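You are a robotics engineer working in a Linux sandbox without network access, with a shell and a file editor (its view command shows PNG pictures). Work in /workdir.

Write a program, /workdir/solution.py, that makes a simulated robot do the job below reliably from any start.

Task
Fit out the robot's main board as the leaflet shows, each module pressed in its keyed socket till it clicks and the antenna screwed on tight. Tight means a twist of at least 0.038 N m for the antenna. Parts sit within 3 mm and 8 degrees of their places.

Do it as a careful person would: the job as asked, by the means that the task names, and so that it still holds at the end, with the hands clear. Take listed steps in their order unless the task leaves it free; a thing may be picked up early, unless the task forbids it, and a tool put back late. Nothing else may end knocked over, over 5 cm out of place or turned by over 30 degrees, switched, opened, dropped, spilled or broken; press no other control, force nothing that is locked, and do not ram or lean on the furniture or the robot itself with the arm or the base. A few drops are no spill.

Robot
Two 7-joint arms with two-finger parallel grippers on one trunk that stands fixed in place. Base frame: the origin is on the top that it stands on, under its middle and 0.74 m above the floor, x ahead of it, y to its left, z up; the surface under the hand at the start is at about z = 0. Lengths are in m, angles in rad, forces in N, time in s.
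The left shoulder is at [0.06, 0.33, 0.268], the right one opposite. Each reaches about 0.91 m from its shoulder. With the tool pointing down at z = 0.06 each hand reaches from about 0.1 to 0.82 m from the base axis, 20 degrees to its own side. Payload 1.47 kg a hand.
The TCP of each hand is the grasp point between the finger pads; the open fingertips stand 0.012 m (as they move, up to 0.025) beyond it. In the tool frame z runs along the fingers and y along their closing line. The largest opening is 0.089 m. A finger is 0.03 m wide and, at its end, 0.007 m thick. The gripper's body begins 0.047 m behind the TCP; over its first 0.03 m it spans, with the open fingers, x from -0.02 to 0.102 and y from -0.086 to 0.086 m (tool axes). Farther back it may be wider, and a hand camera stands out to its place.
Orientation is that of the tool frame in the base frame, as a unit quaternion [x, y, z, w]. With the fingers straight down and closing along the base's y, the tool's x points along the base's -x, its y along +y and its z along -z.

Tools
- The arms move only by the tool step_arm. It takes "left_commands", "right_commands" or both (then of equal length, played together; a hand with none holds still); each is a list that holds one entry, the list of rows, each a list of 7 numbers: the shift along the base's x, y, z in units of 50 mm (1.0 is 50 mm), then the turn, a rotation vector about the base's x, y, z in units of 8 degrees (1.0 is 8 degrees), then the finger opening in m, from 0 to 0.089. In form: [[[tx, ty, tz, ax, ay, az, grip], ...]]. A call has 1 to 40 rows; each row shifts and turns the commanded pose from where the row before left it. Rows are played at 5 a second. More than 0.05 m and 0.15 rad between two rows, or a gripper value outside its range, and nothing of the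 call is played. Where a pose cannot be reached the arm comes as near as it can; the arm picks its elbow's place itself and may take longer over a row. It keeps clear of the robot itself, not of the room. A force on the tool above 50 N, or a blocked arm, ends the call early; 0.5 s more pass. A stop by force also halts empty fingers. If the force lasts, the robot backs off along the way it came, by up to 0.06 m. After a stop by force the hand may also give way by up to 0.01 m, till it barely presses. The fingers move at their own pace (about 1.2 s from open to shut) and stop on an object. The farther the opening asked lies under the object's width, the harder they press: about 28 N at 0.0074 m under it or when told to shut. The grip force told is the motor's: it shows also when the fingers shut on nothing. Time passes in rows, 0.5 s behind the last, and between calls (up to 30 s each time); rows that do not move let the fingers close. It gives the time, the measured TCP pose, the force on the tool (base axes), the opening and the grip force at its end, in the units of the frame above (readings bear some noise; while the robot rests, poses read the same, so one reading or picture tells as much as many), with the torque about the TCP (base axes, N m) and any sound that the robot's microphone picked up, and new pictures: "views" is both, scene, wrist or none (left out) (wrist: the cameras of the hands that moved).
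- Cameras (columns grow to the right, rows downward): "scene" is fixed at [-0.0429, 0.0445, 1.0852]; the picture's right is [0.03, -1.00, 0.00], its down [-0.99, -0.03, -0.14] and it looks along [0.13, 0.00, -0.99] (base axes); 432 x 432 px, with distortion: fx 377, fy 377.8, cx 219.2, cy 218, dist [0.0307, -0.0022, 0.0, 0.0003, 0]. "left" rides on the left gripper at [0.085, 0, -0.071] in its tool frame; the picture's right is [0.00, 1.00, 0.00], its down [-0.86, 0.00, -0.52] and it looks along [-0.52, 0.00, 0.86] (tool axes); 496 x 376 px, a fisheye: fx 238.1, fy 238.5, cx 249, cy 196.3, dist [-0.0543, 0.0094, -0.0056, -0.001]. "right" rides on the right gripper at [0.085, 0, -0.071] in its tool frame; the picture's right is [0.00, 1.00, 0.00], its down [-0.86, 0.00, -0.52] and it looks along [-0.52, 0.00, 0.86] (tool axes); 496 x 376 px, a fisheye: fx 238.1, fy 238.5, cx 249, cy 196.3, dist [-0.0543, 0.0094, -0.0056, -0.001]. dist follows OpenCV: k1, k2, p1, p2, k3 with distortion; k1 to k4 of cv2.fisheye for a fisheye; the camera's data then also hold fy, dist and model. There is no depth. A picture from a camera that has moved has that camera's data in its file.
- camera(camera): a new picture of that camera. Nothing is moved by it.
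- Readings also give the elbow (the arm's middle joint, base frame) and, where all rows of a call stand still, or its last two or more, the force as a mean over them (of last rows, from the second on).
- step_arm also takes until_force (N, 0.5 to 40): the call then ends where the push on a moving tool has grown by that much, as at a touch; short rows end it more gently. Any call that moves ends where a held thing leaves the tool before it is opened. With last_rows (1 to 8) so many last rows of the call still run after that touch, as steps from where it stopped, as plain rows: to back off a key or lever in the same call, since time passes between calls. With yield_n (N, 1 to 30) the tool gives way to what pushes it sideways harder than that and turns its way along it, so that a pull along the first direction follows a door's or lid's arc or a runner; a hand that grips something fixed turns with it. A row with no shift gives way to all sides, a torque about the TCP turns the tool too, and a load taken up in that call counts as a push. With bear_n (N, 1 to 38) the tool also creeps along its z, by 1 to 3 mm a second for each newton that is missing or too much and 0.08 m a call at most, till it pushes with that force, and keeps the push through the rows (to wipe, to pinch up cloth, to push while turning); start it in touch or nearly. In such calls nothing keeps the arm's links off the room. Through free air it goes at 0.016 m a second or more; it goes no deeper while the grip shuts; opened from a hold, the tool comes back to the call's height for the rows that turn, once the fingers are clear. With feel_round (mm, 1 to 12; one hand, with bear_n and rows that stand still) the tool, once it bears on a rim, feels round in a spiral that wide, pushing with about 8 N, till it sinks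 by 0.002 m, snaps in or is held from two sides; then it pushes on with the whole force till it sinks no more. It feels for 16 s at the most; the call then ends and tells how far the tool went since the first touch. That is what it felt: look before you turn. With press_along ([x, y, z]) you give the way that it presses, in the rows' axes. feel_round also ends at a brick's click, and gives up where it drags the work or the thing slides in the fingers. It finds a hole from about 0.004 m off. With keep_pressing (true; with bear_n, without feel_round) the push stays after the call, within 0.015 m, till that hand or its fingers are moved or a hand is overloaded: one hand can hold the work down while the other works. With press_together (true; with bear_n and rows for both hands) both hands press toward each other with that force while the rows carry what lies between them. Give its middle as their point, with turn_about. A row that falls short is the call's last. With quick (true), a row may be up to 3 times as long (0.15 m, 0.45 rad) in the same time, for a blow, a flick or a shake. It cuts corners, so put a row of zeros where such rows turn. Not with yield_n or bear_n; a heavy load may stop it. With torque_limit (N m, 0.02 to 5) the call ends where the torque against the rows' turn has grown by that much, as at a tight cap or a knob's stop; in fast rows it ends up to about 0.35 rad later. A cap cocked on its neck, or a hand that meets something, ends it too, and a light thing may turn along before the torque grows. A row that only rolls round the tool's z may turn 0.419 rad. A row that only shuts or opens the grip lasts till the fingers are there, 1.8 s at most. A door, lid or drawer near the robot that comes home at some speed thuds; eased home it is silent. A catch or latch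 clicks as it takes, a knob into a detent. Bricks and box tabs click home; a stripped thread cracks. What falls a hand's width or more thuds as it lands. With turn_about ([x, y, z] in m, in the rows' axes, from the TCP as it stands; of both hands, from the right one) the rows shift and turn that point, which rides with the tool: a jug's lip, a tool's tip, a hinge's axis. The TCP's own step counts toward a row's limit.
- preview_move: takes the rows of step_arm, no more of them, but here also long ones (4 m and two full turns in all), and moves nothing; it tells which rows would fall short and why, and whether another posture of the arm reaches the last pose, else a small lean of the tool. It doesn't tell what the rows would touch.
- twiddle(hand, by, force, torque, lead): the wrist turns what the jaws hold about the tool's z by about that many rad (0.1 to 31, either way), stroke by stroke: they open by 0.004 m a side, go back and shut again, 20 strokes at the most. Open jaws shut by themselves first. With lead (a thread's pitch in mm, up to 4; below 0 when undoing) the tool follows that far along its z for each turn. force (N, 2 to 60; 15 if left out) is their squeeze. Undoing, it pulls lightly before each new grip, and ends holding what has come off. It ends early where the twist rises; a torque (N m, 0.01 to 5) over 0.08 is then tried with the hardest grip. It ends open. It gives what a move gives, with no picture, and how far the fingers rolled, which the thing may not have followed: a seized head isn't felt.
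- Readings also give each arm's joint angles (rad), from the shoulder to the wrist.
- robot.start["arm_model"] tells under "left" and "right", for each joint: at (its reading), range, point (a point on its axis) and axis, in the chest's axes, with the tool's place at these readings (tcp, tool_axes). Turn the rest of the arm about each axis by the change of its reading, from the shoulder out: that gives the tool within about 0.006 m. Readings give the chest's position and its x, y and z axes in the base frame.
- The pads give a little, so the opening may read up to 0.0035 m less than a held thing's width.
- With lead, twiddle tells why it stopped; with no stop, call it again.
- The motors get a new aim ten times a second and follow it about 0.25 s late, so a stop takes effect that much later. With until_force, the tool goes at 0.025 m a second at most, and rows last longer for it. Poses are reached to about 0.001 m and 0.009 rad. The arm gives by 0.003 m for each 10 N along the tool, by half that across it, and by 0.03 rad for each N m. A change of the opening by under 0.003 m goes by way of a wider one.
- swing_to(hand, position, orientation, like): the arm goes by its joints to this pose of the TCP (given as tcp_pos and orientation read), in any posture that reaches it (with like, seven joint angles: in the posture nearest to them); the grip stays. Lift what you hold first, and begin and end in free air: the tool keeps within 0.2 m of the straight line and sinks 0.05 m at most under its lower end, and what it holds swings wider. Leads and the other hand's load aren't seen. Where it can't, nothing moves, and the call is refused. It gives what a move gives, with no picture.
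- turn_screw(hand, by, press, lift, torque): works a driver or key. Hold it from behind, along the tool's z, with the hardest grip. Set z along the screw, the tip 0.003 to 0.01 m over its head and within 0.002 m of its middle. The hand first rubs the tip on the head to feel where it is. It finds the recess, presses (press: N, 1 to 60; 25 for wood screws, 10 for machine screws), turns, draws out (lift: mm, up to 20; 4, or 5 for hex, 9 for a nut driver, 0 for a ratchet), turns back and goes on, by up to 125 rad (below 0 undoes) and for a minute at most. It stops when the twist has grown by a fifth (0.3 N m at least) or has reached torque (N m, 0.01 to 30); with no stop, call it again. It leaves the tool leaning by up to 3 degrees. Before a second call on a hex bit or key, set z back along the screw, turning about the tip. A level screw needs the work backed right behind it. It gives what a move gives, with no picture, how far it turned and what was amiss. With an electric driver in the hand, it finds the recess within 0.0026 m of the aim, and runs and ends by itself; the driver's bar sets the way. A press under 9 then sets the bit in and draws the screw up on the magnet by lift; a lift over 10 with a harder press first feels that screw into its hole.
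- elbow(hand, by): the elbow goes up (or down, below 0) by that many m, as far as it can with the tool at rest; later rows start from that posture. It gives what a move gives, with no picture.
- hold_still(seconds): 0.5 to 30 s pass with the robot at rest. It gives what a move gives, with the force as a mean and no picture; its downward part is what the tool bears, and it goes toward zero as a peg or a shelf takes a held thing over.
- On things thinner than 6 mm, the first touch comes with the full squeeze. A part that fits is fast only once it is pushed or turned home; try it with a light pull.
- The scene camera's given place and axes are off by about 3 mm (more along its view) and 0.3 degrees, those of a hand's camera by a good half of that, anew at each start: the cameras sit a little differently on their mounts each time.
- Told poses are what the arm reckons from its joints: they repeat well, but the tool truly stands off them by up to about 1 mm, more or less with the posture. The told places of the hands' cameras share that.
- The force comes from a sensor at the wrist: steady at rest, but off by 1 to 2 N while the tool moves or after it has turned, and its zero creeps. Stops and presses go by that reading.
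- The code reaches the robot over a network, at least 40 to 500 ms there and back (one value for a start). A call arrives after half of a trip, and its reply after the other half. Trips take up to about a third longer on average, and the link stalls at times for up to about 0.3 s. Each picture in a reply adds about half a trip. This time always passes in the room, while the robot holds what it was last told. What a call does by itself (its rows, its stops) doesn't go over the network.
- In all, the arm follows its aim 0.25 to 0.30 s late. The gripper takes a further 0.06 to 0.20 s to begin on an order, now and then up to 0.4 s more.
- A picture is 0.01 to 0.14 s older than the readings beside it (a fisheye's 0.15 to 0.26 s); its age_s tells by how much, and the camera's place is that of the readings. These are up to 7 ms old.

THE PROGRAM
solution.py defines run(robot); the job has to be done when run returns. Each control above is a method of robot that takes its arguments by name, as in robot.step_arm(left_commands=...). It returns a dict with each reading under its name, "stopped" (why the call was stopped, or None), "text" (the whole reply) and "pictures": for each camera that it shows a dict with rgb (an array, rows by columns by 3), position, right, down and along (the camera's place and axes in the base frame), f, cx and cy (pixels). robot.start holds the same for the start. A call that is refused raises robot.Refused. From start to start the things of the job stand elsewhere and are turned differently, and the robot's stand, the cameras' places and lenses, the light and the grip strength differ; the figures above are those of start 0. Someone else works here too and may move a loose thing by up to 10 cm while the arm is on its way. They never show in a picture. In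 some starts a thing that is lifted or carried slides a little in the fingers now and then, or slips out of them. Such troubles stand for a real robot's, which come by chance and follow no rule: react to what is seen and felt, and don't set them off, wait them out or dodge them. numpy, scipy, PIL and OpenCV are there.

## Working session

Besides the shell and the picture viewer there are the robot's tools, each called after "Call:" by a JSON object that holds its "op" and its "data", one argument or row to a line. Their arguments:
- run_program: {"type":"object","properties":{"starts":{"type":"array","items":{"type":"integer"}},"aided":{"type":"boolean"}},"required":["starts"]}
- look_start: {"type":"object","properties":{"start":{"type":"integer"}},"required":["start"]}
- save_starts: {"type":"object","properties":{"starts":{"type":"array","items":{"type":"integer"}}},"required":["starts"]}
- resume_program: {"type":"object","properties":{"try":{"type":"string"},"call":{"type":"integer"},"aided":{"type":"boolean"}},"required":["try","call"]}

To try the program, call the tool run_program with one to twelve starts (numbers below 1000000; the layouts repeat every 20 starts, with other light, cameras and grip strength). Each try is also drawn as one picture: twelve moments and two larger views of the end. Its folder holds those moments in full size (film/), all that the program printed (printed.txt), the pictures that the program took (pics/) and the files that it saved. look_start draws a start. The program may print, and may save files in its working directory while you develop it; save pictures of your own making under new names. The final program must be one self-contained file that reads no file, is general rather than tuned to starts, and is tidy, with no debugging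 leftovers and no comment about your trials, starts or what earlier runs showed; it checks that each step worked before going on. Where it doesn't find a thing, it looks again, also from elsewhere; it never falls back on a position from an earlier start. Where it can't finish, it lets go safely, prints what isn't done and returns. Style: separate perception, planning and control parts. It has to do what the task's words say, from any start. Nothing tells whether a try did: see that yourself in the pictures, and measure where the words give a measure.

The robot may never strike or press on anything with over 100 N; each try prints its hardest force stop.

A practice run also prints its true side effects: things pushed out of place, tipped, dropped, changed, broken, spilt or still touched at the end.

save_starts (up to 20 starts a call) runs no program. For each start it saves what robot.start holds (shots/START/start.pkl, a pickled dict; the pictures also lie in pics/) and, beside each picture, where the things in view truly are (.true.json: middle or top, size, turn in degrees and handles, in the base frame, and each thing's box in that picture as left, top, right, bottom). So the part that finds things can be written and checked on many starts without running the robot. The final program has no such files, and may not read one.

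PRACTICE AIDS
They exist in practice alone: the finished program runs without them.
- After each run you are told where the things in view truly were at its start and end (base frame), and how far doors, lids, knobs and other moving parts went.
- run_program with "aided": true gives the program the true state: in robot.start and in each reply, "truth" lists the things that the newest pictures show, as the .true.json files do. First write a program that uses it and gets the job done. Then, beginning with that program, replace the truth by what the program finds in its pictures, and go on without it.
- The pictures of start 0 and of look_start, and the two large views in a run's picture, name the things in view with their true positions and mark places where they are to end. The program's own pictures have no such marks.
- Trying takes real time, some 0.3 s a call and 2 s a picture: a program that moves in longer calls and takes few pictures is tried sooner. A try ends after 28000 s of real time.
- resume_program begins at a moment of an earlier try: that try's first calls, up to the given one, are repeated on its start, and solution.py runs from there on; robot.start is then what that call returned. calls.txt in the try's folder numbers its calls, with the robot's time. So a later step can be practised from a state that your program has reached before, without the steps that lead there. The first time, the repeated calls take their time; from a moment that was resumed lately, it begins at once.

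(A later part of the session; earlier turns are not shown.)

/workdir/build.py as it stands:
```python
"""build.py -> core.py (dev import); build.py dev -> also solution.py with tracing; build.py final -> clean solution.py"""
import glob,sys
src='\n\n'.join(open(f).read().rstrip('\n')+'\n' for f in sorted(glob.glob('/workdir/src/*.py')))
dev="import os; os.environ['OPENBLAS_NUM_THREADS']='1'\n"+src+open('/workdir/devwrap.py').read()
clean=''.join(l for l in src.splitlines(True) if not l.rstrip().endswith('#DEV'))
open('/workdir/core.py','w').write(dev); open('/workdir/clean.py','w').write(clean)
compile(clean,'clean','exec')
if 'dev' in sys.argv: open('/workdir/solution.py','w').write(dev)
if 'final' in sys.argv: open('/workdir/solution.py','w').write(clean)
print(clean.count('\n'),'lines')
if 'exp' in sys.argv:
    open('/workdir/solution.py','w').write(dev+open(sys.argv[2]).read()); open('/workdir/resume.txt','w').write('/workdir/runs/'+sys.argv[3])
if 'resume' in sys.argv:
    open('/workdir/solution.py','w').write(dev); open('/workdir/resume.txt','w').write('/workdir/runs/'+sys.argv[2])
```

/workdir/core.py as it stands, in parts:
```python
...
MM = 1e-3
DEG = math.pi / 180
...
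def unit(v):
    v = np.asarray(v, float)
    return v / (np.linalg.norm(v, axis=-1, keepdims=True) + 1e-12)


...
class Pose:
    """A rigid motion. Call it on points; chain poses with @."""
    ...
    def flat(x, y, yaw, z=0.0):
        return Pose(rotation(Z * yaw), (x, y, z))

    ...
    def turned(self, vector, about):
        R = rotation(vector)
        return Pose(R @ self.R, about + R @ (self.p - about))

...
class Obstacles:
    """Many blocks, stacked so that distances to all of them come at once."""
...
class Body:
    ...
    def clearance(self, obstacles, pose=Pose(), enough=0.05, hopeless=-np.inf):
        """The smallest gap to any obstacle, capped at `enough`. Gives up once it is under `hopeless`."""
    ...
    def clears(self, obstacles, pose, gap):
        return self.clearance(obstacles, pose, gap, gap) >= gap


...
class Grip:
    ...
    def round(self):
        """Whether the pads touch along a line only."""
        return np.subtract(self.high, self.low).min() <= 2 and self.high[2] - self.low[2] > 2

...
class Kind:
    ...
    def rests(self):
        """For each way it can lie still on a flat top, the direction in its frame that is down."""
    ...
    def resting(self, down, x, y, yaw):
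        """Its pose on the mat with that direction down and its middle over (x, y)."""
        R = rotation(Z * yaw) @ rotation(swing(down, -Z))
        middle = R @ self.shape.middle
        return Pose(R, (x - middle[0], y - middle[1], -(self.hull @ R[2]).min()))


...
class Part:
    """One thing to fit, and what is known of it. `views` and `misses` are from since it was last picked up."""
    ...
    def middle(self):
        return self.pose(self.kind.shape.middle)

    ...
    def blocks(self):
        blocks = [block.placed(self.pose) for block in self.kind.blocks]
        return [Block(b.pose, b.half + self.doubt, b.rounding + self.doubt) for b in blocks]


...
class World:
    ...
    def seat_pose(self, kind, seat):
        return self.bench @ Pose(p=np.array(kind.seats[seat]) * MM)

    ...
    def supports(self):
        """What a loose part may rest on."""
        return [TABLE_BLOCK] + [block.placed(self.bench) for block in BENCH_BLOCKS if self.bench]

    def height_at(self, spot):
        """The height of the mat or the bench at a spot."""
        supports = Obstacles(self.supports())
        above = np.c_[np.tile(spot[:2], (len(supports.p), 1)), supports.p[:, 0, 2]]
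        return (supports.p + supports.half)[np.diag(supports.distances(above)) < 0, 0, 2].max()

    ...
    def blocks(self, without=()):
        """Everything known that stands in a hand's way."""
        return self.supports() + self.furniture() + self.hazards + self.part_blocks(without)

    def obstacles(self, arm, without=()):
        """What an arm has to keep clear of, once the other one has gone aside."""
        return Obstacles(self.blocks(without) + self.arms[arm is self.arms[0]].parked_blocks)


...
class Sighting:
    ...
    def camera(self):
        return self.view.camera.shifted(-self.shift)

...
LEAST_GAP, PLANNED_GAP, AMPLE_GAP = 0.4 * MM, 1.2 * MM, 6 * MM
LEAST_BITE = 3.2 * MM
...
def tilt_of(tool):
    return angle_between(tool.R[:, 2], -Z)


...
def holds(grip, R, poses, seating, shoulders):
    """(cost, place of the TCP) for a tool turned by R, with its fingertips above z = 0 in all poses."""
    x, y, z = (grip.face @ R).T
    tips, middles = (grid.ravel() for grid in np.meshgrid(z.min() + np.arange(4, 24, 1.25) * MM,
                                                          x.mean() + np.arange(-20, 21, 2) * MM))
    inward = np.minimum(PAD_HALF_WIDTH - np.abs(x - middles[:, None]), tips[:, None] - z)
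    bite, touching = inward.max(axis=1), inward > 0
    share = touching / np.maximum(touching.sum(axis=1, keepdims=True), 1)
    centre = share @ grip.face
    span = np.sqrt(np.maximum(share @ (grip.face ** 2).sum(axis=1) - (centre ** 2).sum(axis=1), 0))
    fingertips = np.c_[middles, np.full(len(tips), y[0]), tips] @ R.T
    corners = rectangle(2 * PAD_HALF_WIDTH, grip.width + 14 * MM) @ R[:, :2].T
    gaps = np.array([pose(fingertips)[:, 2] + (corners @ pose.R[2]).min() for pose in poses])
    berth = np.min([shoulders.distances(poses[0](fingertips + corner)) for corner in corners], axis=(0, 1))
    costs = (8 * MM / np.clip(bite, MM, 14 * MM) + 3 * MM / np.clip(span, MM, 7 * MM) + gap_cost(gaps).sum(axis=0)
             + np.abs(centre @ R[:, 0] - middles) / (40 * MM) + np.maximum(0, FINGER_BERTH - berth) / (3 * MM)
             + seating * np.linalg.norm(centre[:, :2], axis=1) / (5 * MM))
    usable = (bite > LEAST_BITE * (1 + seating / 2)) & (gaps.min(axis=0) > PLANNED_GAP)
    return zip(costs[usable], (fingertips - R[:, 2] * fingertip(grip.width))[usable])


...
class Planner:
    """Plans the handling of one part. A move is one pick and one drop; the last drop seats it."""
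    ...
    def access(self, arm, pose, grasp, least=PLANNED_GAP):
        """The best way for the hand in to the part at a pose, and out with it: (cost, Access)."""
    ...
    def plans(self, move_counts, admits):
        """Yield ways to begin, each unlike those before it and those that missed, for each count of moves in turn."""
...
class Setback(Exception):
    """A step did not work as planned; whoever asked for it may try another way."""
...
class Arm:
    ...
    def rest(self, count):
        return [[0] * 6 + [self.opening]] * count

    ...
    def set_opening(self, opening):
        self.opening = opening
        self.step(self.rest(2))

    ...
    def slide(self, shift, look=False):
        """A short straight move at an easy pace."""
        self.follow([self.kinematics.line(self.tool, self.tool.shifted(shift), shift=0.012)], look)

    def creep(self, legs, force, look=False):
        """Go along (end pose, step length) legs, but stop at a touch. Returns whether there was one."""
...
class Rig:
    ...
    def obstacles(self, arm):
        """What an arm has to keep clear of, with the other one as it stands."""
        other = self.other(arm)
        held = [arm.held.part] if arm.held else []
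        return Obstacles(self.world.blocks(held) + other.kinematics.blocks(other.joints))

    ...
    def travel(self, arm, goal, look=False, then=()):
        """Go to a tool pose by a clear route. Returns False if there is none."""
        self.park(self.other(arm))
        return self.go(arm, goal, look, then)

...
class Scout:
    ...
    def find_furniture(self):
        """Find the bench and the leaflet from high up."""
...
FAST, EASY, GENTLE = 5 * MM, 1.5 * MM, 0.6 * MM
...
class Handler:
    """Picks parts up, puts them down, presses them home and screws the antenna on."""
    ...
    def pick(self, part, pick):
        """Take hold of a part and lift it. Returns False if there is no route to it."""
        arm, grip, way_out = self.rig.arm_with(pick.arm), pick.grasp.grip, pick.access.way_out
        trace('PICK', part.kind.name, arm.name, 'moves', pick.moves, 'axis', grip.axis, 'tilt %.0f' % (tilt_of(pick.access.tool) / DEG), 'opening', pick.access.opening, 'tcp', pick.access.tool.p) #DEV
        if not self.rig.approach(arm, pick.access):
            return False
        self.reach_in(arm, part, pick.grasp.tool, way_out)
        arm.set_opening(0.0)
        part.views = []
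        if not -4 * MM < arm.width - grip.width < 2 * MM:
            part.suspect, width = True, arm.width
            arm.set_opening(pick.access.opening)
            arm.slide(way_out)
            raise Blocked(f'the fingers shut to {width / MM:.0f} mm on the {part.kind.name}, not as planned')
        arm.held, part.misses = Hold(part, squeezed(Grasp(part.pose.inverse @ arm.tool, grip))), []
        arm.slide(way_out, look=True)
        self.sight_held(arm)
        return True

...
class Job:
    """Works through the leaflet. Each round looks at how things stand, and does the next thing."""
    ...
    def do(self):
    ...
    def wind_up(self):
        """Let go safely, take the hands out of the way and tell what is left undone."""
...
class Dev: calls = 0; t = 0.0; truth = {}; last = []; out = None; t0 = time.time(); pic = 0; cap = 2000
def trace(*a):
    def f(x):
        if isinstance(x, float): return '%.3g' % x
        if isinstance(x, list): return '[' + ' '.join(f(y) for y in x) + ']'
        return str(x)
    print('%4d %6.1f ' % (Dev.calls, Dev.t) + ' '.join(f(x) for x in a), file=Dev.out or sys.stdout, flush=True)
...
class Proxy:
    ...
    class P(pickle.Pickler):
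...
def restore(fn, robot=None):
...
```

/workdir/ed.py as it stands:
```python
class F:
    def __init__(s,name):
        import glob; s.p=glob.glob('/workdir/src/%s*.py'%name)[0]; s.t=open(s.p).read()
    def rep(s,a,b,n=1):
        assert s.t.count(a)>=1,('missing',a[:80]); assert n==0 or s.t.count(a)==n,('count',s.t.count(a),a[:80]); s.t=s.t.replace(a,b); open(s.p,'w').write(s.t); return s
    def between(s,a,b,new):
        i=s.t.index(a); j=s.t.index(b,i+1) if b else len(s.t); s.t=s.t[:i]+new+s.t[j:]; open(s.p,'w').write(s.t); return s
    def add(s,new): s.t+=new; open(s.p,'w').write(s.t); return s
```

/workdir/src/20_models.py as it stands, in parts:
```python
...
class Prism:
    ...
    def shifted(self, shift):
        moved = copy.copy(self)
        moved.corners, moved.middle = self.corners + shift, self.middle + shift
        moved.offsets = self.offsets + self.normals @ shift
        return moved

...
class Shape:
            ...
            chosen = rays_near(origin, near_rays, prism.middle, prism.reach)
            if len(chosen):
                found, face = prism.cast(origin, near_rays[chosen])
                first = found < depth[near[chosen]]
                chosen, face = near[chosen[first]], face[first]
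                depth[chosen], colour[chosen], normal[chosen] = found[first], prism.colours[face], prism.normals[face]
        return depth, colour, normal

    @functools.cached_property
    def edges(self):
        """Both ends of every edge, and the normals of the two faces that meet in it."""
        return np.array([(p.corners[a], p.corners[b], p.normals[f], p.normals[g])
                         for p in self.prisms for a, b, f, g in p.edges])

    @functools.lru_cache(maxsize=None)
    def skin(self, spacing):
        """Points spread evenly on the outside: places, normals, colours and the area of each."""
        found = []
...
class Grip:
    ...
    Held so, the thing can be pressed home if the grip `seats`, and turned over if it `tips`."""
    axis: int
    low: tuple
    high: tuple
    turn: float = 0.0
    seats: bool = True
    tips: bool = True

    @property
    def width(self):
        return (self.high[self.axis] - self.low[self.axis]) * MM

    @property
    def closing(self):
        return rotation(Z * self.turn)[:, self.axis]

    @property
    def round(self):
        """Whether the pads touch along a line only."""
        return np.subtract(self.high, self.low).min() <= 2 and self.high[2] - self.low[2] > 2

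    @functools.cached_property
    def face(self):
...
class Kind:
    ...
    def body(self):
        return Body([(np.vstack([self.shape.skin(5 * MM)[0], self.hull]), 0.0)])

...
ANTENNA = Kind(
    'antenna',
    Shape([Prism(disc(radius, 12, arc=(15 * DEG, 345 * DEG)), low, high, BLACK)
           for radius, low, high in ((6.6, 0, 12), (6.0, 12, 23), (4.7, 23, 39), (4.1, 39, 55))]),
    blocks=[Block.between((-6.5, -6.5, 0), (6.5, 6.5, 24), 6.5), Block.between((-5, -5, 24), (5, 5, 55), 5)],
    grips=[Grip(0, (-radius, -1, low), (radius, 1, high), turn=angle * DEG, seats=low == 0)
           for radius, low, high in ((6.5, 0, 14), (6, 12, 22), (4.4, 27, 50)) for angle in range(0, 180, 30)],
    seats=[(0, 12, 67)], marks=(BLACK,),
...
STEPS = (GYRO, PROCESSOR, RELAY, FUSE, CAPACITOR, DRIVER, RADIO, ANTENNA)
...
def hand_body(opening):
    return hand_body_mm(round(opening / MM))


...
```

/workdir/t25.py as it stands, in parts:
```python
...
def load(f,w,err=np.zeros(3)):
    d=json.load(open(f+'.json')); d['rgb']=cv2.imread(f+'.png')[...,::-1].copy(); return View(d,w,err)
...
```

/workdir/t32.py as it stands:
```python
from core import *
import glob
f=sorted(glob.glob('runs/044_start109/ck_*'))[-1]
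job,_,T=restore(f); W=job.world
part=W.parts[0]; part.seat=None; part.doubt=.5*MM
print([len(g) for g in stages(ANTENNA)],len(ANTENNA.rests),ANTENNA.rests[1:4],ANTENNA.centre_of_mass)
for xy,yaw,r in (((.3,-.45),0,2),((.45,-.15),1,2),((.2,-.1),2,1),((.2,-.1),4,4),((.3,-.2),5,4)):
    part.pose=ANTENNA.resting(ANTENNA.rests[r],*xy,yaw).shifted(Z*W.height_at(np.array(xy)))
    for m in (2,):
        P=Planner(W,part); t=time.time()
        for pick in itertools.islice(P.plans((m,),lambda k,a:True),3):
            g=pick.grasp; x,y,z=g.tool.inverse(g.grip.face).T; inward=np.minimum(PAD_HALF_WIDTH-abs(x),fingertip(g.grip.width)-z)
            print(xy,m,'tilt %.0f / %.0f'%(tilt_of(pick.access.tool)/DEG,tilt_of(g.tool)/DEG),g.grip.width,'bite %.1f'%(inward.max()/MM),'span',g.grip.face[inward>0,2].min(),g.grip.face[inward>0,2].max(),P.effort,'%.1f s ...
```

```bash
cd /workdir && python3 - <<'EOF'
from ed import F
F('20').rep('''for radius, low, high in ((6.5, 0, 14), (6, 12, 22), (4.4, 27, 50)) for angle''','''for radius, low, high in ((6.5, 0, 14), (4.4, 27, 45)) for angle''').rep('''    @functools.cached_property
    def face(self):''','''    @property
    def thin(self):
        """Whether, with the thing lying, the fingertips have to go right down to get past its middle."""
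        return self.round and self.width < 10 * MM

    @functools.cached_property
    def face(self):''')
F('55').rep('''    usable = (bite > LEAST_BITE * (1 + seating / 2)) & (gaps''','''    usable = (bite > LEAST_BITE * (1 + seating / 2) - grip.thin * PLANNED_GAP) & (gaps''')
F('80').rep('''        arm.set_opening(0.0)
        part.views = []
''','''        if grip.thin and part.pose.R[2, 2] < 0.5:
            arm.creep([(arm.tool.shifted(-Z * 5 * MM), GENTLE)], 2)
        arm.set_opening(0.0)
        part.views = []
''')
EOF
grep -n "def settled" src/*; python3 - <<'EOF'
import glob
from ed import F
F('34').rep('''    points = pose(kind.body.groups[0][0])
    gaps = Obstacles(world.supports()''','''    if kind is ANTENNA and abs(pose.R[2, 2]) < 0.9:
        pose = pose @ Pose.flat(0, 0, -math.atan2(*pose.R[2, :2]))
    points = pose(kind.body.groups[0][0])
    gaps = Obstacles(world.supports()''').rep('''"""The pose, lowered or raised onto what bears it; on the open mat, also laid as it would rest."""''','''"""The pose, lowered or raised onto what bears it; on the open mat, also laid as it would rest.
    The antenna is round, and so may be taken to lie with its x axis level."""''')
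EOF
python3 build.py; python3 t32.py;  sed -n '/^def track_part/,/^def track_place/p' src/36_tracking.py | head -60
```

```text
src/34_finding.py:86:def settled(world, kind, pose, without):
2947 lines
[1, 12] 14 [array([-0.8648,  0.4993,  0.0526]), array([-0.9986, -0.    ,  0.0526]), array([0.9986, 0.    , 0.0526])] [ 0.     -0.      0.0215]
(0.45, -0.15) 2 tilt 33 / 60 0.0088 bite 3.2 span 0.035 0.043000000000000003 1479 2.0 s
(0.45, -0.15) 2 tilt 38 / 55 0.0088 bite 3.1 span 0.035 0.041 2184 2.8 s
(0.45, -0.15) 2 tilt 48 / 45 0.0088 bite 2.9 span 0.027 0.035 2974 3.6 s
(0.3, -0.2) 2 tilt 48 / 45 0.0088 bite 2.9 span 0.027 0.035 2964 1.9 s
(0.3, -0.2) 2 tilt 48 / 45 0.0088 bite 2.9 span 0.027 0.035 4002 3.2 s
def track_part(world, part, view):
    """A resting part's pose as a new view has it."""
    sightings = sightings_of(world, part.kind, part.middle, part.views[-2:] + [view], [part])
    fit = as_seen(part.kind.shape, part.pose, sightings, Belief(part.pose, (2 * MM,) * 3, (0.3 * DEG, 0.3 * DEG, DEG)))
    return settled(world, part.kind, fit.pose, [part])


def track_bench(world, views, spot, reach):
    """The bench's pose near a spot, as the last view has it."""
    sightings = [Sighting(view, world.things([BENCH]) + view.hand, spot, reach, ANY_LIGHT) for view in views]
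    belief = Belief(world.bench, (1.5 * MM, 1.5 * MM, 0.5 * MM), (0.03 * DEG, 0.03 * DEG, 0.15 * DEG))
    return as_seen(BENCH, world.bench, sightings, belief).pose


def track_place(world, pose, views):
```

```bash
cd /workdir && cat > t32.py <<'EOF'
from core import *
import glob,sys
f=sorted(glob.glob('runs/044_start109/ck_*'))[-1]
job,_,T=restore(f); W=job.world
part=W.parts[0]; part.seat=None; part.doubt=.5*MM
rng=np.random.default_rng(int(sys.argv[1])); others=Obstacles(W.blocks([part]))
n=0
while n<14:
    xy=np.array([rng.uniform(.15,.5),rng.uniform(-.45,.1)]); yaw=rng.uniform(0,6.3); h=W.height_at(xy)
    part.pose=ANTENNA.resting(ANTENNA.rests[2],*xy,yaw).shifted(Z*h)
    if ANTENNA.body.clearance(others,part.pose)<-.3*MM or h>.02: continue
    n+=1; P=Planner(W,part); t=time.time()
    pick=next(P.plans((1,2,3,4,0),lambda k,a:True),None)
    print(xy.round(2),'%.0f'%(h/MM),'tipdir %.0f'%(math.atan2(*part.pose.R[1::-1,2])/DEG),pick and ('moves',pick.moves,'tilt %.0f / %.0f'%(tilt_of(pick.access.tool)/DEG,tilt_of(pick.grasp.tool)/DEG),pick.grasp.grip.width),P.effort,'%.1f s'%(time.time()-t),flush=True)
EOF
(timeout 500 python3 t32.py 1 > o1.txt 2>&1 & timeout 500 python3 t32.py 2 > o2.txt 2>&1; wait); cat o1.txt o2.txt
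```

```text
[ 0.48 -0.28] 0 tipdir -27 ('moves', 2, 'tilt 33 / 60', 0.0088) 1426 1.5 s
[ 0.44 -0.22] 0 tipdir 18 ('moves', 2, 'tilt 33 / 60', 0.0088) 1360 1.5 s
[ 0.16 -0.04] 0 tipdir 14 ('moves', 3, 'tilt 2 / 95', 0.013000000000000001) 12287 9.0 s
[ 0.31 -0.38] 0 tipdir -34 ('moves', 2, 'tilt 33 / 60', 0.0088) 1859 2.0 s
[ 0.22 -0.31] 0 tipdir 91 ('moves', 2, 'tilt 38 / 55', 0.0088) 1875 2.1 s
[ 0.49 -0.05] 0 tipdir 15 ('moves', 3, 'tilt 2 / 95', 0.013000000000000001) 9119 6.6 s
[ 0.25 -0.36] 0 tipdir 170 ('moves', 3, 'tilt 12 / 105', 0.013000000000000001) 11808 5.1 s
[ 0.33 -0.39] 0 tipdir 45 ('moves', 2, 'tilt 33 / 60', 0.0088) 1901 2.0 s
[ 0.16 -0.16] 0 tipdir -14 ('moves', 2, 'tilt 33 / 60', 0.0088) 1578 1.4 s
[ 0.17 -0.1 ] 0 tipdir 128 ('moves', 3, 'tilt 2 / 95', 0.013000000000000001) 9178 9.4 s
[ 0.33 -0.17] 11 tipdir 92 ('moves', 2, 'tilt 48 / 45', 0.0088) 6854 2.6 s
[0.2 0. ] 0 tipdir 67 ('moves', 3, 'tilt 2 / 95', 0.013000000000000001) 10465 6.3 s
[ 0.43 -0.34] 0 tipdir 110 ('moves', 2, 'tilt 33 / 60', 0.0088) 1513 1.2 s
[ 0.22 -0.41] 0 tipdir 129 ('moves', 3, 'tilt 17 / 110', 0.013000000000000001) 12944 5.1 s
[ 0.24 -0.29] 0 tipdir 114 ('moves', 3, 'tilt 13 / 80', 0.013000000000000001) 13600 9.4 s
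[ 0.18 -0.12] 0 tipdir 83 ('moves', 2, 'tilt 33 / 60', 0.0088) 1938 2.3 s
[ 0.22 -0.42] 0 tipdir -81 ('moves', 2, 'tilt 33 / 60', 0.0088) 1477 1.5 s
[ 0.38 -0.14] 11 tipdir -126 ('moves', 2, 'tilt 33 / 60', 0.0088) 4495 2.8 s
[ 0.29 -0.35] 0 tipdir -55 ('moves', 2, 'tilt 33 / 60', 0.0088) 1537 1.6 s
[ 0.39 -0.39] 0 tipdir -142 ('moves', 2, 'tilt 38 / 55', 0.0088) 1484 1.6 s
[ 0.45 -0.1 ] 0 tipdir -33 ('moves', 2, 'tilt 33 / 60', 0.0088) 1443 1.2 s
[ 0.33 -0.12] 11 tipdir 131 ('moves', 2, 'tilt 33 / 60', 0.0088) 7010 3.5 s
[ 0.44 -0.18] 0 tipdir 70 ('moves', 2, 'tilt 53 / 40', 0.0088) 1488 1.2 s
[ 0.27 -0.16] 11 tipdir -102 ('moves', 3, 'tilt 2 / 95', 0.013000000000000001) 13058 7.1 s
[ 0.19 -0.43] 0 tipdir 73 ('moves', 3, 'tilt 27 / 120', 0.013000000000000001) 13850 5.4 s
[ 0.21 -0.35] 0 tipdir 38 ('moves', 2, 'tilt 53 / 40', 0.0088) 1836 1.6 s
[ 0.19 -0.44] 0 tipdir 121 ('moves', 3, 'tilt 17 / 110', 0.013000000000000001) 12944 5.2 s
[ 0.18 -0.2 ] 0 tipdir -4 ('moves', 2, 'tilt 48 / 45', 0.0088) 1836 1.7 s
```

```bash
cd /workdir && ls shots | head -30 | tr '\n' ' '; cat > e6.py <<'EOF'

def fresh_job(robot):
    """a job begun in the middle of a try: all but the antenna are seated"""
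    Dev.out = open('trace.txt', 'w'); proxy = Proxy(robot); Dev.cap = 6000
    rows = [[[0, 0, 0, 0, 0, 0, 0.089]] * 8]
    start = dict(proxy.step_arm(left_commands=rows, right_commands=rows, views='wrist'))
    for hand in ('left', 'right'):
        if hand not in start['pictures']: start['pictures'][hand] = proxy.camera(camera=hand)['pictures'][hand]
    start['arm_model'] = robot.start.get('arm_model') or pickle.load(open('/workdir/shots/1/start.pkl', 'rb'))['arm_model']
    proxy.start = start
    job = Job(proxy); job.scout.find_furniture()
    W = job.world; W.parts = []
    for kind in STEPS[:-1]:
        for seat in range(len(kind.seats)): W.parts.append(Part(kind, W.seat_pose(kind, seat), seat=seat, doubt=.5 * MM))
    return job
def run(robot):
    try:
        job = fresh_job(robot); job.do(); job.wind_up()
    except BaseException: traceback.print_exc(file=Dev.out); traceback.print_exc()
    print('sim %.0f real %.0f cpu %.0f calls %d' % (Dev.t, time.time() - Dev.t0, time.process_time(), Dev.calls))
EOF
python3 build.py exp e6.py x; tail -2 runs/045_start141/calls.txt
```

```text
0 1 10 11 12 13 14 15 16 17 18 19 2 3 4 5 6 7 8 9 2947 lines
536 1508.0 s step_arm
537 1509.5 s swing_to
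```

Call:
{"op": "resume_program", "data": {
  "try": "045_start141",
  "call": 537,
  "aided": true
}}

```text
start 141: the program ran to its end; ended at 1609 s after 41 calls; force stops 0; side effects: none; picture: runs/046_start141/film.png
truly, at the start (base frame, m): gyro module middle [0.291, -0.188, 0.012], turned -61.0 degrees; processor board middle [0.446, -0.181, 0.013], turned -140.0 degrees; fuse middle [0.428, 0.112, 0.004], turned 29.0 degrees; fuse middle [0.468, 0.285, 0.014], turned -42.0 degrees; relay middle [0.278, -0.436, 0.014], turned -101.0 degrees; capacitor middle [0.134, -0.166, 0.023], turned -178.0 degrees; capacitor middle [0.557, -0.229, 0.023], turned 63.0 degrees; driver card middle [0.228, 0.252, 0.006], turned -26.0 degrees; driver card middle [0.251, 0.176, 0.025], turned -13.0 degrees; driver card middle [0.359, 0.065, 0.021], turned -117.0 degrees; driver card middle [0.314, 0.07, 0.023], turned 17.0 degrees; radio module middle [0.202, -0.237, 0.011], turned -99.0 degrees; antenna middle [0.302, -0.349, 0.038], turned -90.0 degrees; leaflet middle [0.617, 0.039, 0.133], turned -85.0 degrees
truly, at the end (base frame, m): processor board middle [0.334, -0.05, 0.04], turned -90.0 degrees; fuse middle [0.471, 0.372, 0.004], turned 87.0 degrees; fuse middle [0.27, -0.05, 0.04], turned 90.0 degrees; relay middle [0.272, -0.086, 0.041], turned -90.0 degrees; capacitor middle [0.394, -0.026, 0.05], turned -88.0 degrees; capacitor middle [0.394, -0.074, 0.05], turned -89.0 degrees; driver card middle [0.227, 0.27, 0.006], turned -19.0 degrees; driver card middle [0.39, -0.174, 0.008], turned 90.0 degrees; driver card middle [0.355, 0.014, 0.047], turned -90.0 degrees; driver card middle [0.305, 0.013, 0.051], turned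 -90.0 degrees; radio module middle [0.342, -0.05, 0.06], turned -90.0 degrees; antenna middle [0.307, 0.326, 0.006], turned -11.0 degrees; leaflet middle [0.617, 0.039, 0.133], turned -85.0 degrees
Traceback (most recent call last):
  File "solution.py", line 3079, in run
    job = fresh_job(robot); job.do(); job.wind_up()
  File "solution.py", line 3072, in fresh_job
    job = Job(proxy); job.scout.find_furniture()
                      ~~~~~~~~~~~~~~~~~~~~~~~~^^
  File "solution.py", line 2464, in find_furniture
    raise GiveUp('the main board and the leaflet were not found')
<run_path>.GiveUp: the main board and the leaflet were not found
sim 1609 real 1272 cpu 16 calls 41
```

```bash
cd /workdir; cat > e7.py <<'EOF'

DROPS = {'antenna': ['channel', 'open', 'channel', 'plate', 'channel']}
_bring = Handler.bring
def bring(self, arm, drop):
    part = arm.held.part; todo = DROPS.get(part.kind.name)
    if drop.seat is None or not todo: return _bring(self, arm, drop)
    where = todo.pop(0); W = self.world; rng = np.random.default_rng(Dev.calls)
    for _ in range(20):
        side = 1 if arm.name == 'right' else -1
        xy = {'channel': (side * rng.uniform(.108, .13), rng.uniform(-.06, .06)), 'open': (side * rng.uniform(.1, .25), rng.choice([-1, 1]) * rng.uniform(.085, .12)),
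              'plate': (side * rng.uniform(.075, .1), rng.choice([-1, 1]) * rng.uniform(.07, .1)), 'board': (rng.uniform(-.08, .08), rng.uniform(-.08, .08))}[where]
        spot = W.bench(np.array([*xy, 0]))
        pose = Pose(drop.pose.R, spot + Z * (.085 if where == 'board' else .06))
        tool = (pose @ arm.held.grasp.tool).turned(unit(np.array([*rng.normal(size=2), 0])) * 25 * DEG, pose.p)
        if hand_body(.05).clears(self.rig.obstacles(arm), tool, 4 * MM) and self.rig.travel(arm, tool): break
    trace('INJECT', where, spot); print('inject', part.kind.name, where)
    held, arm.held = arm.held, None
    arm.set_opening(held.grasp.grip.width + .015); arm.slide(Z * .04); arm.held = held
    arm.set_opening(0.0)
    raise Setback('injected')
Handler.bring = bring
Dev.cap = 3600
EOF
python3 build.py exp e7.py x
```

```text
2947 lines
```

Call:
{"op": "run_program", "data": {
  "starts": [209,205,203],
  "aided": true
}}

```text
start 209: the program ran to its end; ended at 2783 s after 909 calls; force stops 0; side effects: none; picture: runs/047_start209/film.png
truly, at the start (base frame, m): gyro module middle [0.393, -0.079, 0.008], turned 95.0 degrees; processor board middle [0.504, -0.228, 0.013], turned 95.0 degrees; fuse middle [0.091, 0.189, 0.014], turned -119.0 degrees; fuse middle [0.461, 0.206, 0.014], turned -135.0 degrees; relay middle [0.253, -0.098, 0.018], turned -95.0 degrees; capacitor middle [0.164, -0.107, 0.023], turned -83.0 degrees; capacitor middle [0.183, 0.034, 0.023], turned -39.0 degrees; driver card middle [0.523, 0.341, 0.021], turned 15.0 degrees; driver card middle [0.467, 0.098, 0.021], turned -172.0 degrees; driver card middle [0.195, 0.126, 0.021], turned 102.0 degrees; driver card middle [0.129, 0.139, 0.021], turned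 35.0 degrees; radio module middle [0.479, -0.026, 0.013], turned -85.0 degrees; antenna middle [0.302, -0.249, 0.038], turned -90.0 degrees; leaflet middle [0.636, 0.063, 0.133], turned -98.0 degrees
truly, at the end (base frame, m): processor board middle [0.334, 0.05, 0.04], turned -90.0 degrees; fuse middle [0.269, 0.05, 0.04], turned -90.0 degrees; fuse middle [0.27, 0.086, 0.04], turned 90.0 degrees; relay middle [0.272, 0.014, 0.041], turned -89.0 degrees; capacitor middle [0.394, 0.026, 0.05], turned -89.0 degrees; capacitor middle [0.394, 0.074, 0.05], turned -89.0 degrees; driver card middle [0.305, -0.014, 0.047], turned -90.0 degrees; driver card middle [0.355, -0.015, 0.048], turned -90.0 degrees; driver card middle [0.355, 0.114, 0.047], turned -90.0 degrees; driver card middle [0.305, 0.114, 0.048], turned -90.0 degrees; radio module middle [0.342, 0.05, 0.06], turned -90.0 degrees; antenna middle [0.401, -0.379, 0.006], turned -96.0 degrees
The gyro module is in its place.
The processor board is in its place.
The relay is in its place.
The fuse is in its place.
The fuse is in its place.
The capacitor is in its place.
The capacitor is in its place.
The driver card is in its place.
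The driver card is in its place.
The driver card is in its place.
The driver card is in its place.
The radio module is in its place.
inject antenna channel
Setback: the antenna has slipped out of the fingers.
Setback: there is nowhere to bring the antenna.
Setback: there is nowhere to bring the antenna.
Setback: there is nowhere to bring the antenna.
Setback: there is nowhere to bring the antenna.
Setback: there is nowhere to bring the antenna.
Setback: there is nowhere to bring the antenna.
Setback: there is nowhere to bring the antenna.
Setback: there is nowhere to bring the antenna.
Setback: there is nowhere to bring the antenna.
Setback: there is nowhere to bring the antenna.
Setback: there is nowhere to bring the antenna.
Setback: there is nowhere to bring the antenna.
Setback: there is nowhere to bring the antenna.
Setback: there is nowhere to bring the antenna.
Setback: there is nowhere to bring the antenna.
Setback: there is nowhere to bring the antenna.
Setback: there is nowhere to bring the antenna.
Setback: there is nowhere to bring the antenna.
Setback: there is nowhere to bring the antenna.
Setback: there is nowhere to bring the antenna.
Setback: there is nowhere to bring the antenna.
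Setback: there is nowhere to bring the antenna.
Setback: there is nowhere to bring the antenna.
Setback: there is nowhere to bring the antenna.
Setback: there is nowhere to bring the antenna.
Setback: there is nowhere to bring the antenna.
Setback: there is nowhere to bring the antenna.
Setback: there is nowhere to bring the antenna.
Setback: there is nowhere to bring the antenna.
Setback: there is nowhere to bring the antenna.
Setback: there is nowhere to bring the antenna.
Setback: there is nowhere to bring the antenna.
Setback: there is nowhere to bring the antenna.
Giving up: too many tries at the same step.
Not done: 1 x antenna, tightening the antenna.
sim 2783 real 3978 cpu 1533 calls 909

start 205: the program ran to its end; ended at 1627 s after 678 calls; force stops 0; side effects: none; picture: runs/047_start205/film.png
truly, at the start (base frame, m): gyro module middle [0.227, -0.169, 0.008], turned -61.0 degrees; processor board middle [0.17, -0.36, 0.013], turned 67.0 degrees; fuse middle [0.408, 0.182, 0.014], turned -12.0 degrees; relay middle [0.425, -0.243, 0.014], turned 64.0 degrees; capacitor middle [0.299, -0.449, 0.023], turned 101.0 degrees; capacitor middle [0.238, -0.489, 0.023], turned -70.0 degrees; driver card middle [0.411, 0.282, 0.021], turned -97.0 degrees; driver card middle [0.091, -0.003, 0.021], turned 45.0 degrees; driver card middle [0.275, 0.077, 0.021], turned 94.0 degrees; driver card middle [0.324, 0.331, 0.021], turned -58.0 degrees; radio module middle [0.36, -0.467, 0.013], turned 94.0 degrees; antenna middle [0.252, -0.349, 0.038], turned -90.0 degrees; leaflet middle [0.569, 0.016, 0.133], turned -85.0 degrees
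truly, at the end (base frame, m): processor board middle [0.284, -0.05, 0.04], turned -90.0 degrees; fuse middle [0.22, -0.05, 0.04], turned 90.0 degrees; fuse middle [0.22, -0.014, 0.04], turned 90.0 degrees; relay middle [0.222, -0.086, 0.041], turned -90.0 degrees; capacitor middle [0.344, -0.026, 0.05], turned -89.0 degrees; capacitor middle [0.344, -0.074, 0.05], turned -89.0 degrees; driver card middle [0.254, -0.113, 0.048], turned -90.0 degrees; driver card middle [0.305, -0.115, 0.047], turned -90.0 degrees; driver card middle [0.305, 0.014, 0.047], turned -90.0 degrees; driver card middle [0.255, 0.014, 0.047], turned -90.0 degrees; radio module middle [0.292, -0.05, 0.06], turned -90.0 degrees; antenna middle [0.399, 0.422, 0.028], turned 136.0 degrees
The gyro module is in its place.
The processor board is in its place.
The relay is in its place.
Setback: the fuse has slid in the fingers.
The fuse is in its place.
The fuse is in its place.
The capacitor is in its place.
Setback: the capacitor is not as it was seen before.
The capacitor is in its place.
The driver card is in its place.
The driver card is in its place.
The driver card is in its place.
The driver card is in its place.
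The radio module is in its place.
inject antenna channel
Setback: the antenna has slipped out of the fingers.
Setback: the antenna has slid in the fingers.
inject antenna open
Setback: the antenna has slipped out of the fingers.
Setback: the antenna has slid in the fingers.
inject antenna channel
Setback: the antenna has slipped out of the fingers.
Setback: the antenna has slid in the fingers.
inject antenna plate
Setback: the antenna has slipped out of the fingers.
Setback: there is no way to take hold of the antenna.
Setback: the antenna has slipped out of the fingers.
Setback: the antenna has slid in the fingers.
Giving up: too many tries at the same step.
Not done: 1 x antenna, tightening the antenna.
sim 1627 real 1921 cpu 284 calls 678

start 203: the program ran to its end; ended at 3074 s after 1398 calls; force stops 0; side effects: none; picture: runs/047_start203/film.png
truly, at the start (base frame, m): gyro module middle [0.209, -0.117, 0.008], turned 124.0 degrees; processor board middle [0.214, -0.438, 0.013], turned 106.0 degrees; fuse middle [0.366, 0.06, 0.007], turned 179.0 degrees; fuse middle [0.47, 0.118, 0.014], turned 94.0 degrees; relay middle [0.21, -0.248, 0.014], turned 33.0 degrees; capacitor middle [0.319, 0.069, 0.023], turned 135.0 degrees; capacitor middle [0.476, -0.245, 0.023], turned 142.0 degrees; driver card middle [0.079, 0.149, 0.021], turned -86.0 degrees; driver card middle [0.441, 0.301, 0.021], turned 111.0 degrees; driver card middle [0.45, 0.237, 0.021], turned 146.0 degrees; driver card middle [0.161, 0.042, 0.021], turned -147.0 degrees; radio module middle [0.161, -0.037, 0.013], turned -175.0 degrees; antenna middle [0.302, -0.349, 0.038], turned -90.0 degrees; leaflet middle [0.627, 0.016, 0.133], turned -86.0 degrees
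truly, at the end (base frame, m): processor board middle [0.334, -0.05, 0.04], turned -90.0 degrees; fuse middle [0.27, -0.014, 0.04], turned -91.0 degrees; fuse middle [0.27, -0.05, 0.04], turned -90.0 degrees; relay middle [0.272, -0.086, 0.041], turned -90.0 degrees; capacitor middle [0.394, -0.026, 0.05], turned -89.0 degrees; capacitor middle [0.394, -0.074, 0.05], turned -89.0 degrees; driver card middle [0.355, -0.113, 0.048], turned -90.0 degrees; driver card middle [0.304, -0.113, 0.048], turned -90.0 degrees; driver card middle [0.305, 0.014, 0.047], turned -89.0 degrees; driver card middle [0.355, 0.013, 0.047], turned -90.0 degrees; radio module middle [0.342, -0.05, 0.06], turned -90.0 degrees; antenna middle [0.15, -0.692, 0.006], turned 103.0 degrees
The gyro module is in its place.
The processor board is in its place.
The relay is in its place.
Setback: the fuse has slid in the fingers.
The fuse is in its place.
Setback: the fuse does not go into its socket.
Setback: the fuse has slid in the fingers.
Setback: the fuse has slid in the fingers.
Setback: the fuse has slid in the fingers.
The fuse is in its place.
The capacitor is in its place.
The capacitor is in its place.
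The driver card is in its place.
The driver card is in its place.
The driver card is in its place.
The driver card is in its place.
The radio module is in its place.
inject antenna channel
Setback: the antenna has slipped out of the fingers.
inject antenna open
Setback: the antenna has slipped out of the fingers.
Giving up: a antenna was not found.
Not done: 1 x antenna, tightening the antenna.
sim 3074 real 3363 cpu 527 calls 1398
```

```bash
cd /workdir; for s in 205; do awk '/INJECT/{f=1} f' runs/047_start$s/trace.txt | grep -v "   \. \| go \|ROUND\|REFUSED" | cut -c1-175 | grep -v " sight " | head -120; done
```

```text
 318  779.2 INJECT channel [ 0.3092 -0.1737  0.0005]
 321  783.9 SETBACK the antenna has slipped out of the fingers
 327  791.0    spot [ 0.276 -0.16 ] 3.55 [('ant', 6064, 3.7)]
 331  798.3 examine antenna q 4.2 lead 18097 [False False] at 0.259 -0.163 0.006 tilt 93 TRUE-EST(1.2 -0.1 0.4 tilt 91 yaw 178.9)
 331  798.3 PUSH antenna left from [ 0.2968 -0.1624  0.0345] tilt 0 stroke [-0.139   0.0001  0.    ] shift [-0.135   0.0001  0.    ]
 352  857.7 examine antenna q 4.0 lead 15705 [False False] at 0.124 -0.162 0.007 tilt 93 TRUE-EST(-0.7 0.6 -0.6 tilt 92 yaw 179.2)
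 352  857.7 PICK antenna left moves 3 axis 0 tilt 2 opening 0.027 tcp [ 0.1449 -0.1616  0.029 ]
 357  871.3 held firm 4903 slid 4863 area 1276 (mm -0.1 0.1 -0.0 deg 0.0 0.0 0.1) (mm -0.2 0.1 0.1 deg 0.0 0.0 0.1)
 357  871.3 sight_held antenna q 3.6 at 0.123 -0.161 0.026 tilt 93 TRUE-EST(-1.1 0.4 -0.2 tilt 92 yaw 179.7)
 357  871.3 DROP antenna seat None tilt 2 part tilt 93 [0.4838 0.4063 0.007 ]
 359  878.9 held firm 4538 slid 4506 area 1278 (mm -0.0 0.0 0.0 deg 0.0 0.0 -0.2) (mm -0.2 0.0 0.4 deg 0.0 0.0 -0.2)
 359  878.9 sight_held antenna q 3.3 at 0.460 0.420 0.026 tilt 93 TRUE-EST(-0.8 -0.7 -0.7 tilt 92 yaw 179.6)
 360  881.9 put down at height 1.1 F [0.1, 0.0, 0.5] T [0.0, 0.02, 0.01]
 362  884.9 after release at 0.460 0.420 0.006 tilt 93 TRUE-EST(-1.0 -0.0 0.4 tilt 92 yaw 179.0)
 369  894.5 examine antenna q 4.5 lead 20135 [False False] at 0.461 0.420 0.007 tilt 93 TRUE-EST(-1.9 -0.2 -0.6 tilt 92 yaw 179.9)
 369  894.5 PICK antenna left moves 2 axis 0 tilt 43 opening 0.0228 tcp [0.444  0.4303 0.0298]
 372  909.1       bare antenna share 0.11 of 866, gain 2.8
 373  912.0       bare antenna share 0.10 of 659, gain 2.3
 376  916.4 held firm 676 slid 255 area 618 (mm -0.0 0.0 -0.2 deg -0.0 0.0 -0.0) (mm -0.0 0.0 1.8 deg -0.0 0.0 0.2)
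 376  916.4 sight_held antenna q 0.9 at 0.461 0.420 0.028 tilt 93 TRUE-EST(-1.8 0.4 -0.7 tilt 92 yaw 179.9)
 376  916.4 DROP antenna seat None tilt 50 part tilt 0 [ 0.44  0.42 -0.  ]
 381  929.6 held firm 401 slid 613 area 615 (mm -0.3 -0.0 0.1 deg -0.1 0.0 -0.0) (mm 0.5 -0.0 7.3 deg -0.1 -0.0 0.0)
 381  929.6 sight_held antenna q 0.9 at 0.440 0.420 0.066 tilt 0 TRUE-EST(-0.8 0.5 6.9 tilt 1 yaw -165.0)
 381  929.6 SETBACK the antenna has slid in the fingers
 381  929.6 DROP antenna seat None tilt 50 part tilt 0 [ 0.44  0.42 -0.  ]
 383  932.2 held firm 553 slid 570 area 564 (mm 0.2 0.0 -0.1 deg 0.0 -0.0 0.0) (mm 0.4 0.0 0.9 deg 0.1 -0.0 0.0)
 383  932.2 sight_held antenna q 0.8 at 0.440 0.420 0.064 tilt 0 TRUE-EST(-0.7 0.8 7.1 tilt 1 yaw -165.1)
 384  937.1 put down at height -3.7 F [-0.2, -0.1, 0.0] T [0.02, -0.01, 0.02]
 386  940.3 after release at 0.440 0.420 0.028 tilt 0 TRUE-EST(-1.0 1.0 0.5 tilt 0 yaw -165.0)
 390  946.4       bare antenna share 0.18 of 1108, gain 1.2
 390  946.4       bare antenna share 0.11 of 1593, gain 2.9
 390  946.4 examine antenna q 3.2 lead 9064 [False False] at 0.440 0.420 0.027 tilt 0 TRUE-EST(-0.9 1.0 0.6 tilt 0 yaw -48.6)
 390  946.4 PICK antenna left moves 1 axis 0 tilt 0 opening 0.027 tcp [0.4399 0.42   0.0287]
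 392  954.9       bare antenna share 0.18 of 856, gain 1.5
 395  962.9 held firm 8185 slid 8239 area 2008 (mm -0.3 0.0 -0.2 deg -0.3 -0.0 0.0) (mm -0.2 0.0 -0.6 deg -0.2 -0.0 0.0)
 395  962.9 sight_held antenna q 3.9 at 0.440 0.420 0.086 tilt 0 TRUE-EST(-1.2 -0.1 -0.5 tilt 0 yaw -48.7)
 397  969.4 INJECT open [0.1659 0.1832 0.0002]
 400  974.1 SETBACK the antenna has slipped out of the fingers
 406  984.2    spot [0.196 0.068] 3.75 [('ant', 7478, 4.2)]
 410  992.4 examine antenna q 4.2 lead 18166 [False False] at 0.208 0.065 0.007 tilt 93 TRUE-EST(-1.1 0.2 -0.5 tilt 91 yaw 179.8)
 410  992.4 PICK antenna left moves 3 axis 0 tilt 13 opening 0.018 tcp [0.1808 0.0685 0.0305]
 415 1010.8 held firm 11095 slid 11086 area 2547 (mm -0.3 -0.4 -0.2 deg 0.0 0.0 -0.9) (mm -0.2 -0.4 -0.3 deg -0.0 0.0 -0.9)
 415 1010.8 sight_held antenna q 4.2 at 0.207 0.066 0.027 tilt 93 TRUE-EST(-0.2 0.3 -0.9 tilt 93 yaw -178.8)
 415 1010.8 DROP antenna seat None tilt 13 part tilt 93 [0.3762 0.4337 0.007 ]
 417 1017.3 held firm 10811 slid 10817 area 2521 (mm -0.1 0.1 -0.0 deg 0.0 0.0 0.3) (mm -0.1 0.1 0.0 deg 0.0 0.0 0.3)
 417 1017.3 sight_held antenna q 4.1 at 0.400 0.420 0.026 tilt 93 TRUE-EST(-0.1 -0.6 -0.5 tilt 94 yaw -178.4)
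 418 1020.2 put down at height 1.1 F [-0.2, 0.3, 0.2] T [-0.03, -0.01, 0.01]
 420 1023.1 after release at 0.400 0.420 0.006 tilt 93 TRUE-EST(-0.0 -0.0 0.4 tilt 92 yaw -179.0)
 424 1030.1 examine antenna q 4.4 lead 20315 [False False] at 0.401 0.420 0.007 tilt 93 TRUE-EST(-0.8 -0.3 -0.6 tilt 92 yaw 179.8)
 424 1030.1 PICK antenna left moves 2 axis 0 tilt 43 opening 0.0228 tcp [0.418  0.4108 0.0298]
 426 1037.5       bare antenna share 0.14 of 845, gain 1.5
 427 1040.2       bare antenna share 0.12 of 656, gain 1.2
 430 1044.6 held firm 527 slid 390 area 619 (mm -0.0 -0.0 -0.1 deg 0.0 0.0 -0.0) (mm -0.0 -0.0 1.8 deg -0.0 0.0 0.0)
 430 1044.6 sight_held antenna q 0.7 at 0.400 0.420 0.028 tilt 93 TRUE-EST(-1.1 -0.4 -0.8 tilt 92 yaw -179.1)
 430 1044.6 DROP antenna seat None tilt 50 part tilt 0 [ 0.4   0.42 -0.  ]
 432 1051.0 held firm 578 slid 792 area 619 (mm 0.0 0.0 0.0 deg 0.1 -0.0 0.0) (mm 0.5 -0.0 8.4 deg -0.3 -0.0 0.0)
 432 1051.0 sight_held antenna q 1.2 at 0.400 0.420 0.064 tilt 0 TRUE-EST(-0.8 1.1 7.2 tilt 1 yaw 165.0)
 432 1051.0 SETBACK the antenna has slid in the fingers
 432 1051.0 DROP antenna seat None tilt 50 part tilt 0 [ 0.4   0.42 -0.  ]
 434 1053.8 held firm 584 slid 593 area 558 (mm 0.4 0.0 -0.1 deg 0.1 -0.0 0.0) (mm 0.5 0.0 0.6 deg 0.1 -0.0 0.0)
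 434 1053.8 sight_held antenna q 0.9 at 0.400 0.419 0.063 tilt 0 TRUE-EST(-1.8 0.6 7.6 tilt 1 yaw 165.0)
 435 1058.8 put down at height -4.1 F [-0.1, -0.3, 0.2] T [0.06, 0.02, 0.02]
 437 1061.8 after release at 0.400 0.420 0.028 tilt 0 TRUE-EST(-1.0 2.0 0.5 tilt 0 yaw 165.0)
 441 1068.0       bare antenna share 0.18 of 1055, gain 1.3
 441 1068.0 examine antenna q 3.3 lead 9232 [False False] at 0.400 0.421 0.027 tilt 0 TRUE-EST(-0.9 0.9 0.8 tilt 0 yaw 161.5)
 441 1068.0 PICK antenna left moves 1 axis 0 tilt 0 opening 0.027 tcp [0.3999 0.4211 0.0285]
 443 1075.4       bare antenna share 0.20 of 862, gain 1.4
 446 1083.4 held firm 8019 slid 8021 area 2005 (mm -0.2 0.1 -0.1 deg -0.0 -0.0 0.0) (mm -0.2 0.1 -0.2 deg -0.0 -0.0 0.0)
 446 1083.4 sight_held antenna q 3.8 at 0.400 0.421 0.086 tilt 0 TRUE-EST(-1.2 0.7 -0.4 tilt 0 yaw 161.7)
 448 1088.3 INJECT channel [0.3084 0.0736 0.0004]
 451 1092.9 SETBACK the antenna has slipped out of the fingers
 457 1102.2    spot [0.276 0.088] 3.39 [('ant', 5850, 3.1)]
 461 1109.9 examine antenna q 4.0 lead 17379 [False False] at 0.261 0.086 0.011 tilt 96 TRUE-EST(-1.2 0.5 -0.7 tilt 96 yaw -4.5)
 461 1109.9 PUSH antenna right from [0.3011 0.0865 0.0368] tilt 0 stroke [-0.111  0.     0.   ] shift [-0.105  0.     0.   ]
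 476 1171.0 examine antenna q 3.9 lead 16371 [False False] at 0.167 0.094 0.006 tilt 93 TRUE-EST(1.3 -0.6 0.3 tilt 92 yaw -5.8)
 476 1171.0 PICK antenna left moves 2 axis 0 tilt 33 opening 0.0228 tcp [0.1513 0.0933 0.0306]
 482 1193.9       bare antenna share 0.16 of 1050, gain 2.1
 483 1196.7       bare antenna share 0.18 of 949, gain 1.7
 486 1201.5 held firm 1337 slid 1162 area 893 (mm -0.0 -0.0 -0.1 deg -0.0 0.0 0.3) (mm -0.0 0.1 1.0 deg 0.0 -0.0 0.1)
 486 1201.5 sight_held antenna q 1.3 at 0.167 0.093 0.027 tilt 93 TRUE-EST(1.0 0.7 -0.8 tilt 92 yaw -8.5)
 486 1201.5 DROP antenna seat None tilt 60 part tilt 0 [ 0.46  0.42 -0.  ]
 491 1212.8 held firm 1180 slid 1614 area 893 (mm -0.2 -0.0 0.1 deg 0.1 0.0 0.0) (mm 0.2 0.0 5.9 deg -0.0 0.0 0.0)
 491 1212.8 sight_held antenna q 1.8 at 0.460 0.420 0.068 tilt 0 TRUE-EST(-0.6 0.9 3.2 tilt 1 yaw 76.1)
 491 1212.8 SETBACK the antenna has slid in the fingers
 491 1212.8 DROP antenna seat None tilt 60 part tilt 0 [ 0.44  0.42 -0.  ]
 493 1215.4 held firm 1651 slid 1664 area 809 (mm 0.0 0.0 0.0 deg -0.1 0.0 0.0) (mm 0.2 0.0 0.5 deg -0.1 0.0 0.0)
 493 1215.4 sight_held antenna q 1.8 at 0.440 0.420 0.068 tilt 0 TRUE-EST(-0.8 0.7 3.6 tilt 1 yaw 76.1)
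 494 1220.5 put down at height -3.3 F [0.1, -0.1, 0.7] T [0.0, 0.0, 0.0]
 496 1223.8 after release at 0.440 0.420 0.028 tilt 0 TRUE-EST(-0.0 -0.0 0.5 tilt 0 yaw 76.0)
 501 1232.8       bare antenna share 0.34 of 1065, gain -0.3
 501 1232.8 examine antenna q 2.8 lead 7630 [True False] at 0.441 0.420 0.027 tilt 0 TRUE-EST(-0.5 0.1 0.5 tilt 0 yaw 77.4)
 503 1235.0       bare antenna share 0.11 of 1602, gain 2.9
 503 1235.0       bare antenna share 0.23 of 1311, gain 1.1
 503 1235.0 examine antenna q 3.2 lead 9611 [False False] at 0.441 0.420 0.028 tilt 0 TRUE-EST(-0.8 -0.5 0.2 tilt 0 yaw 41.3)
 503 1235.0 PICK antenna left moves 1 axis 0 tilt 0 opening 0.027 tcp [0.4408 0.4205 0.0291]
 505 1243.9       bare antenna share 0.18 of 864, gain 1.4
 508 1252.0 held firm 8107 slid 8111 area 1991 (mm -0.2 0.1 -0.2 deg -0.1 -0.0 0.0) (mm -0.2 0.1 -0.4 deg -0.1 -0.0 0.1)
 508 1252.0 sight_held antenna q 3.9 at 0.441 0.420 0.087 tilt 0 TRUE-EST(-0.6 0.8 -0.5 tilt 0 yaw 41.1)
 510 1256.2 INJECT plate [0.1822 0.0379 0.0003]
 513 1260.8 SETBACK the antenna has slipped out of the fingers
 520 1269.9    spot [ 0.308 -0.048] 2.95 []
 520 1269.9    spot [ 0.304 -0.076] 1.33 []
 520 1269.9    spot [ 0.284 -0.084] 1.14 []
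 520 1269.9    spot [ 0.308 -0.016] 1.12 []
 520 1269.9    spot [0.32  0.028] 1.1 []
 520 1269.9    spot [0.3   0.168] 1.07 []
 520 1269.9    spot [0.28  0.036] 1.06 [('ant', -3048, -2.5)]
 520 1269.9    spot [0.312 0.152] 1.01 []
 520 1269.9    spot [0.308 0.192] 0.95 []
 520 1269.9    spot [0.3   0.212] 0.95 []
 520 1269.9    spot [ 0.284 -0.18 ] 0.94 []
 520 1269.9    spot [0.256 0.032] 0.89 [('ant', -3524, -2.9)]
 520 1269.9    spot [ 0.248 -0.212] 0.84 []
 520 1269.9    spot [ 0.232 -0.088] 0.84 []
 520 1269.9    spot [ 0.256 -0.244] 0.74 []
 520 1269.9    spot [0.316 0.124] 0.73 [('ant', -6987, -3.4)]
 520 1269.9    spot [ 0.26  -0.088] 0.71 []
 520 1269.9    spot [ 0.256 -0.26 ] 0.68 []
 520 1269.9    spot [ 0.312 -0.18 ] 0.66 []
 520 1269.9    spot [0.332 0.092] 0.63 []
```

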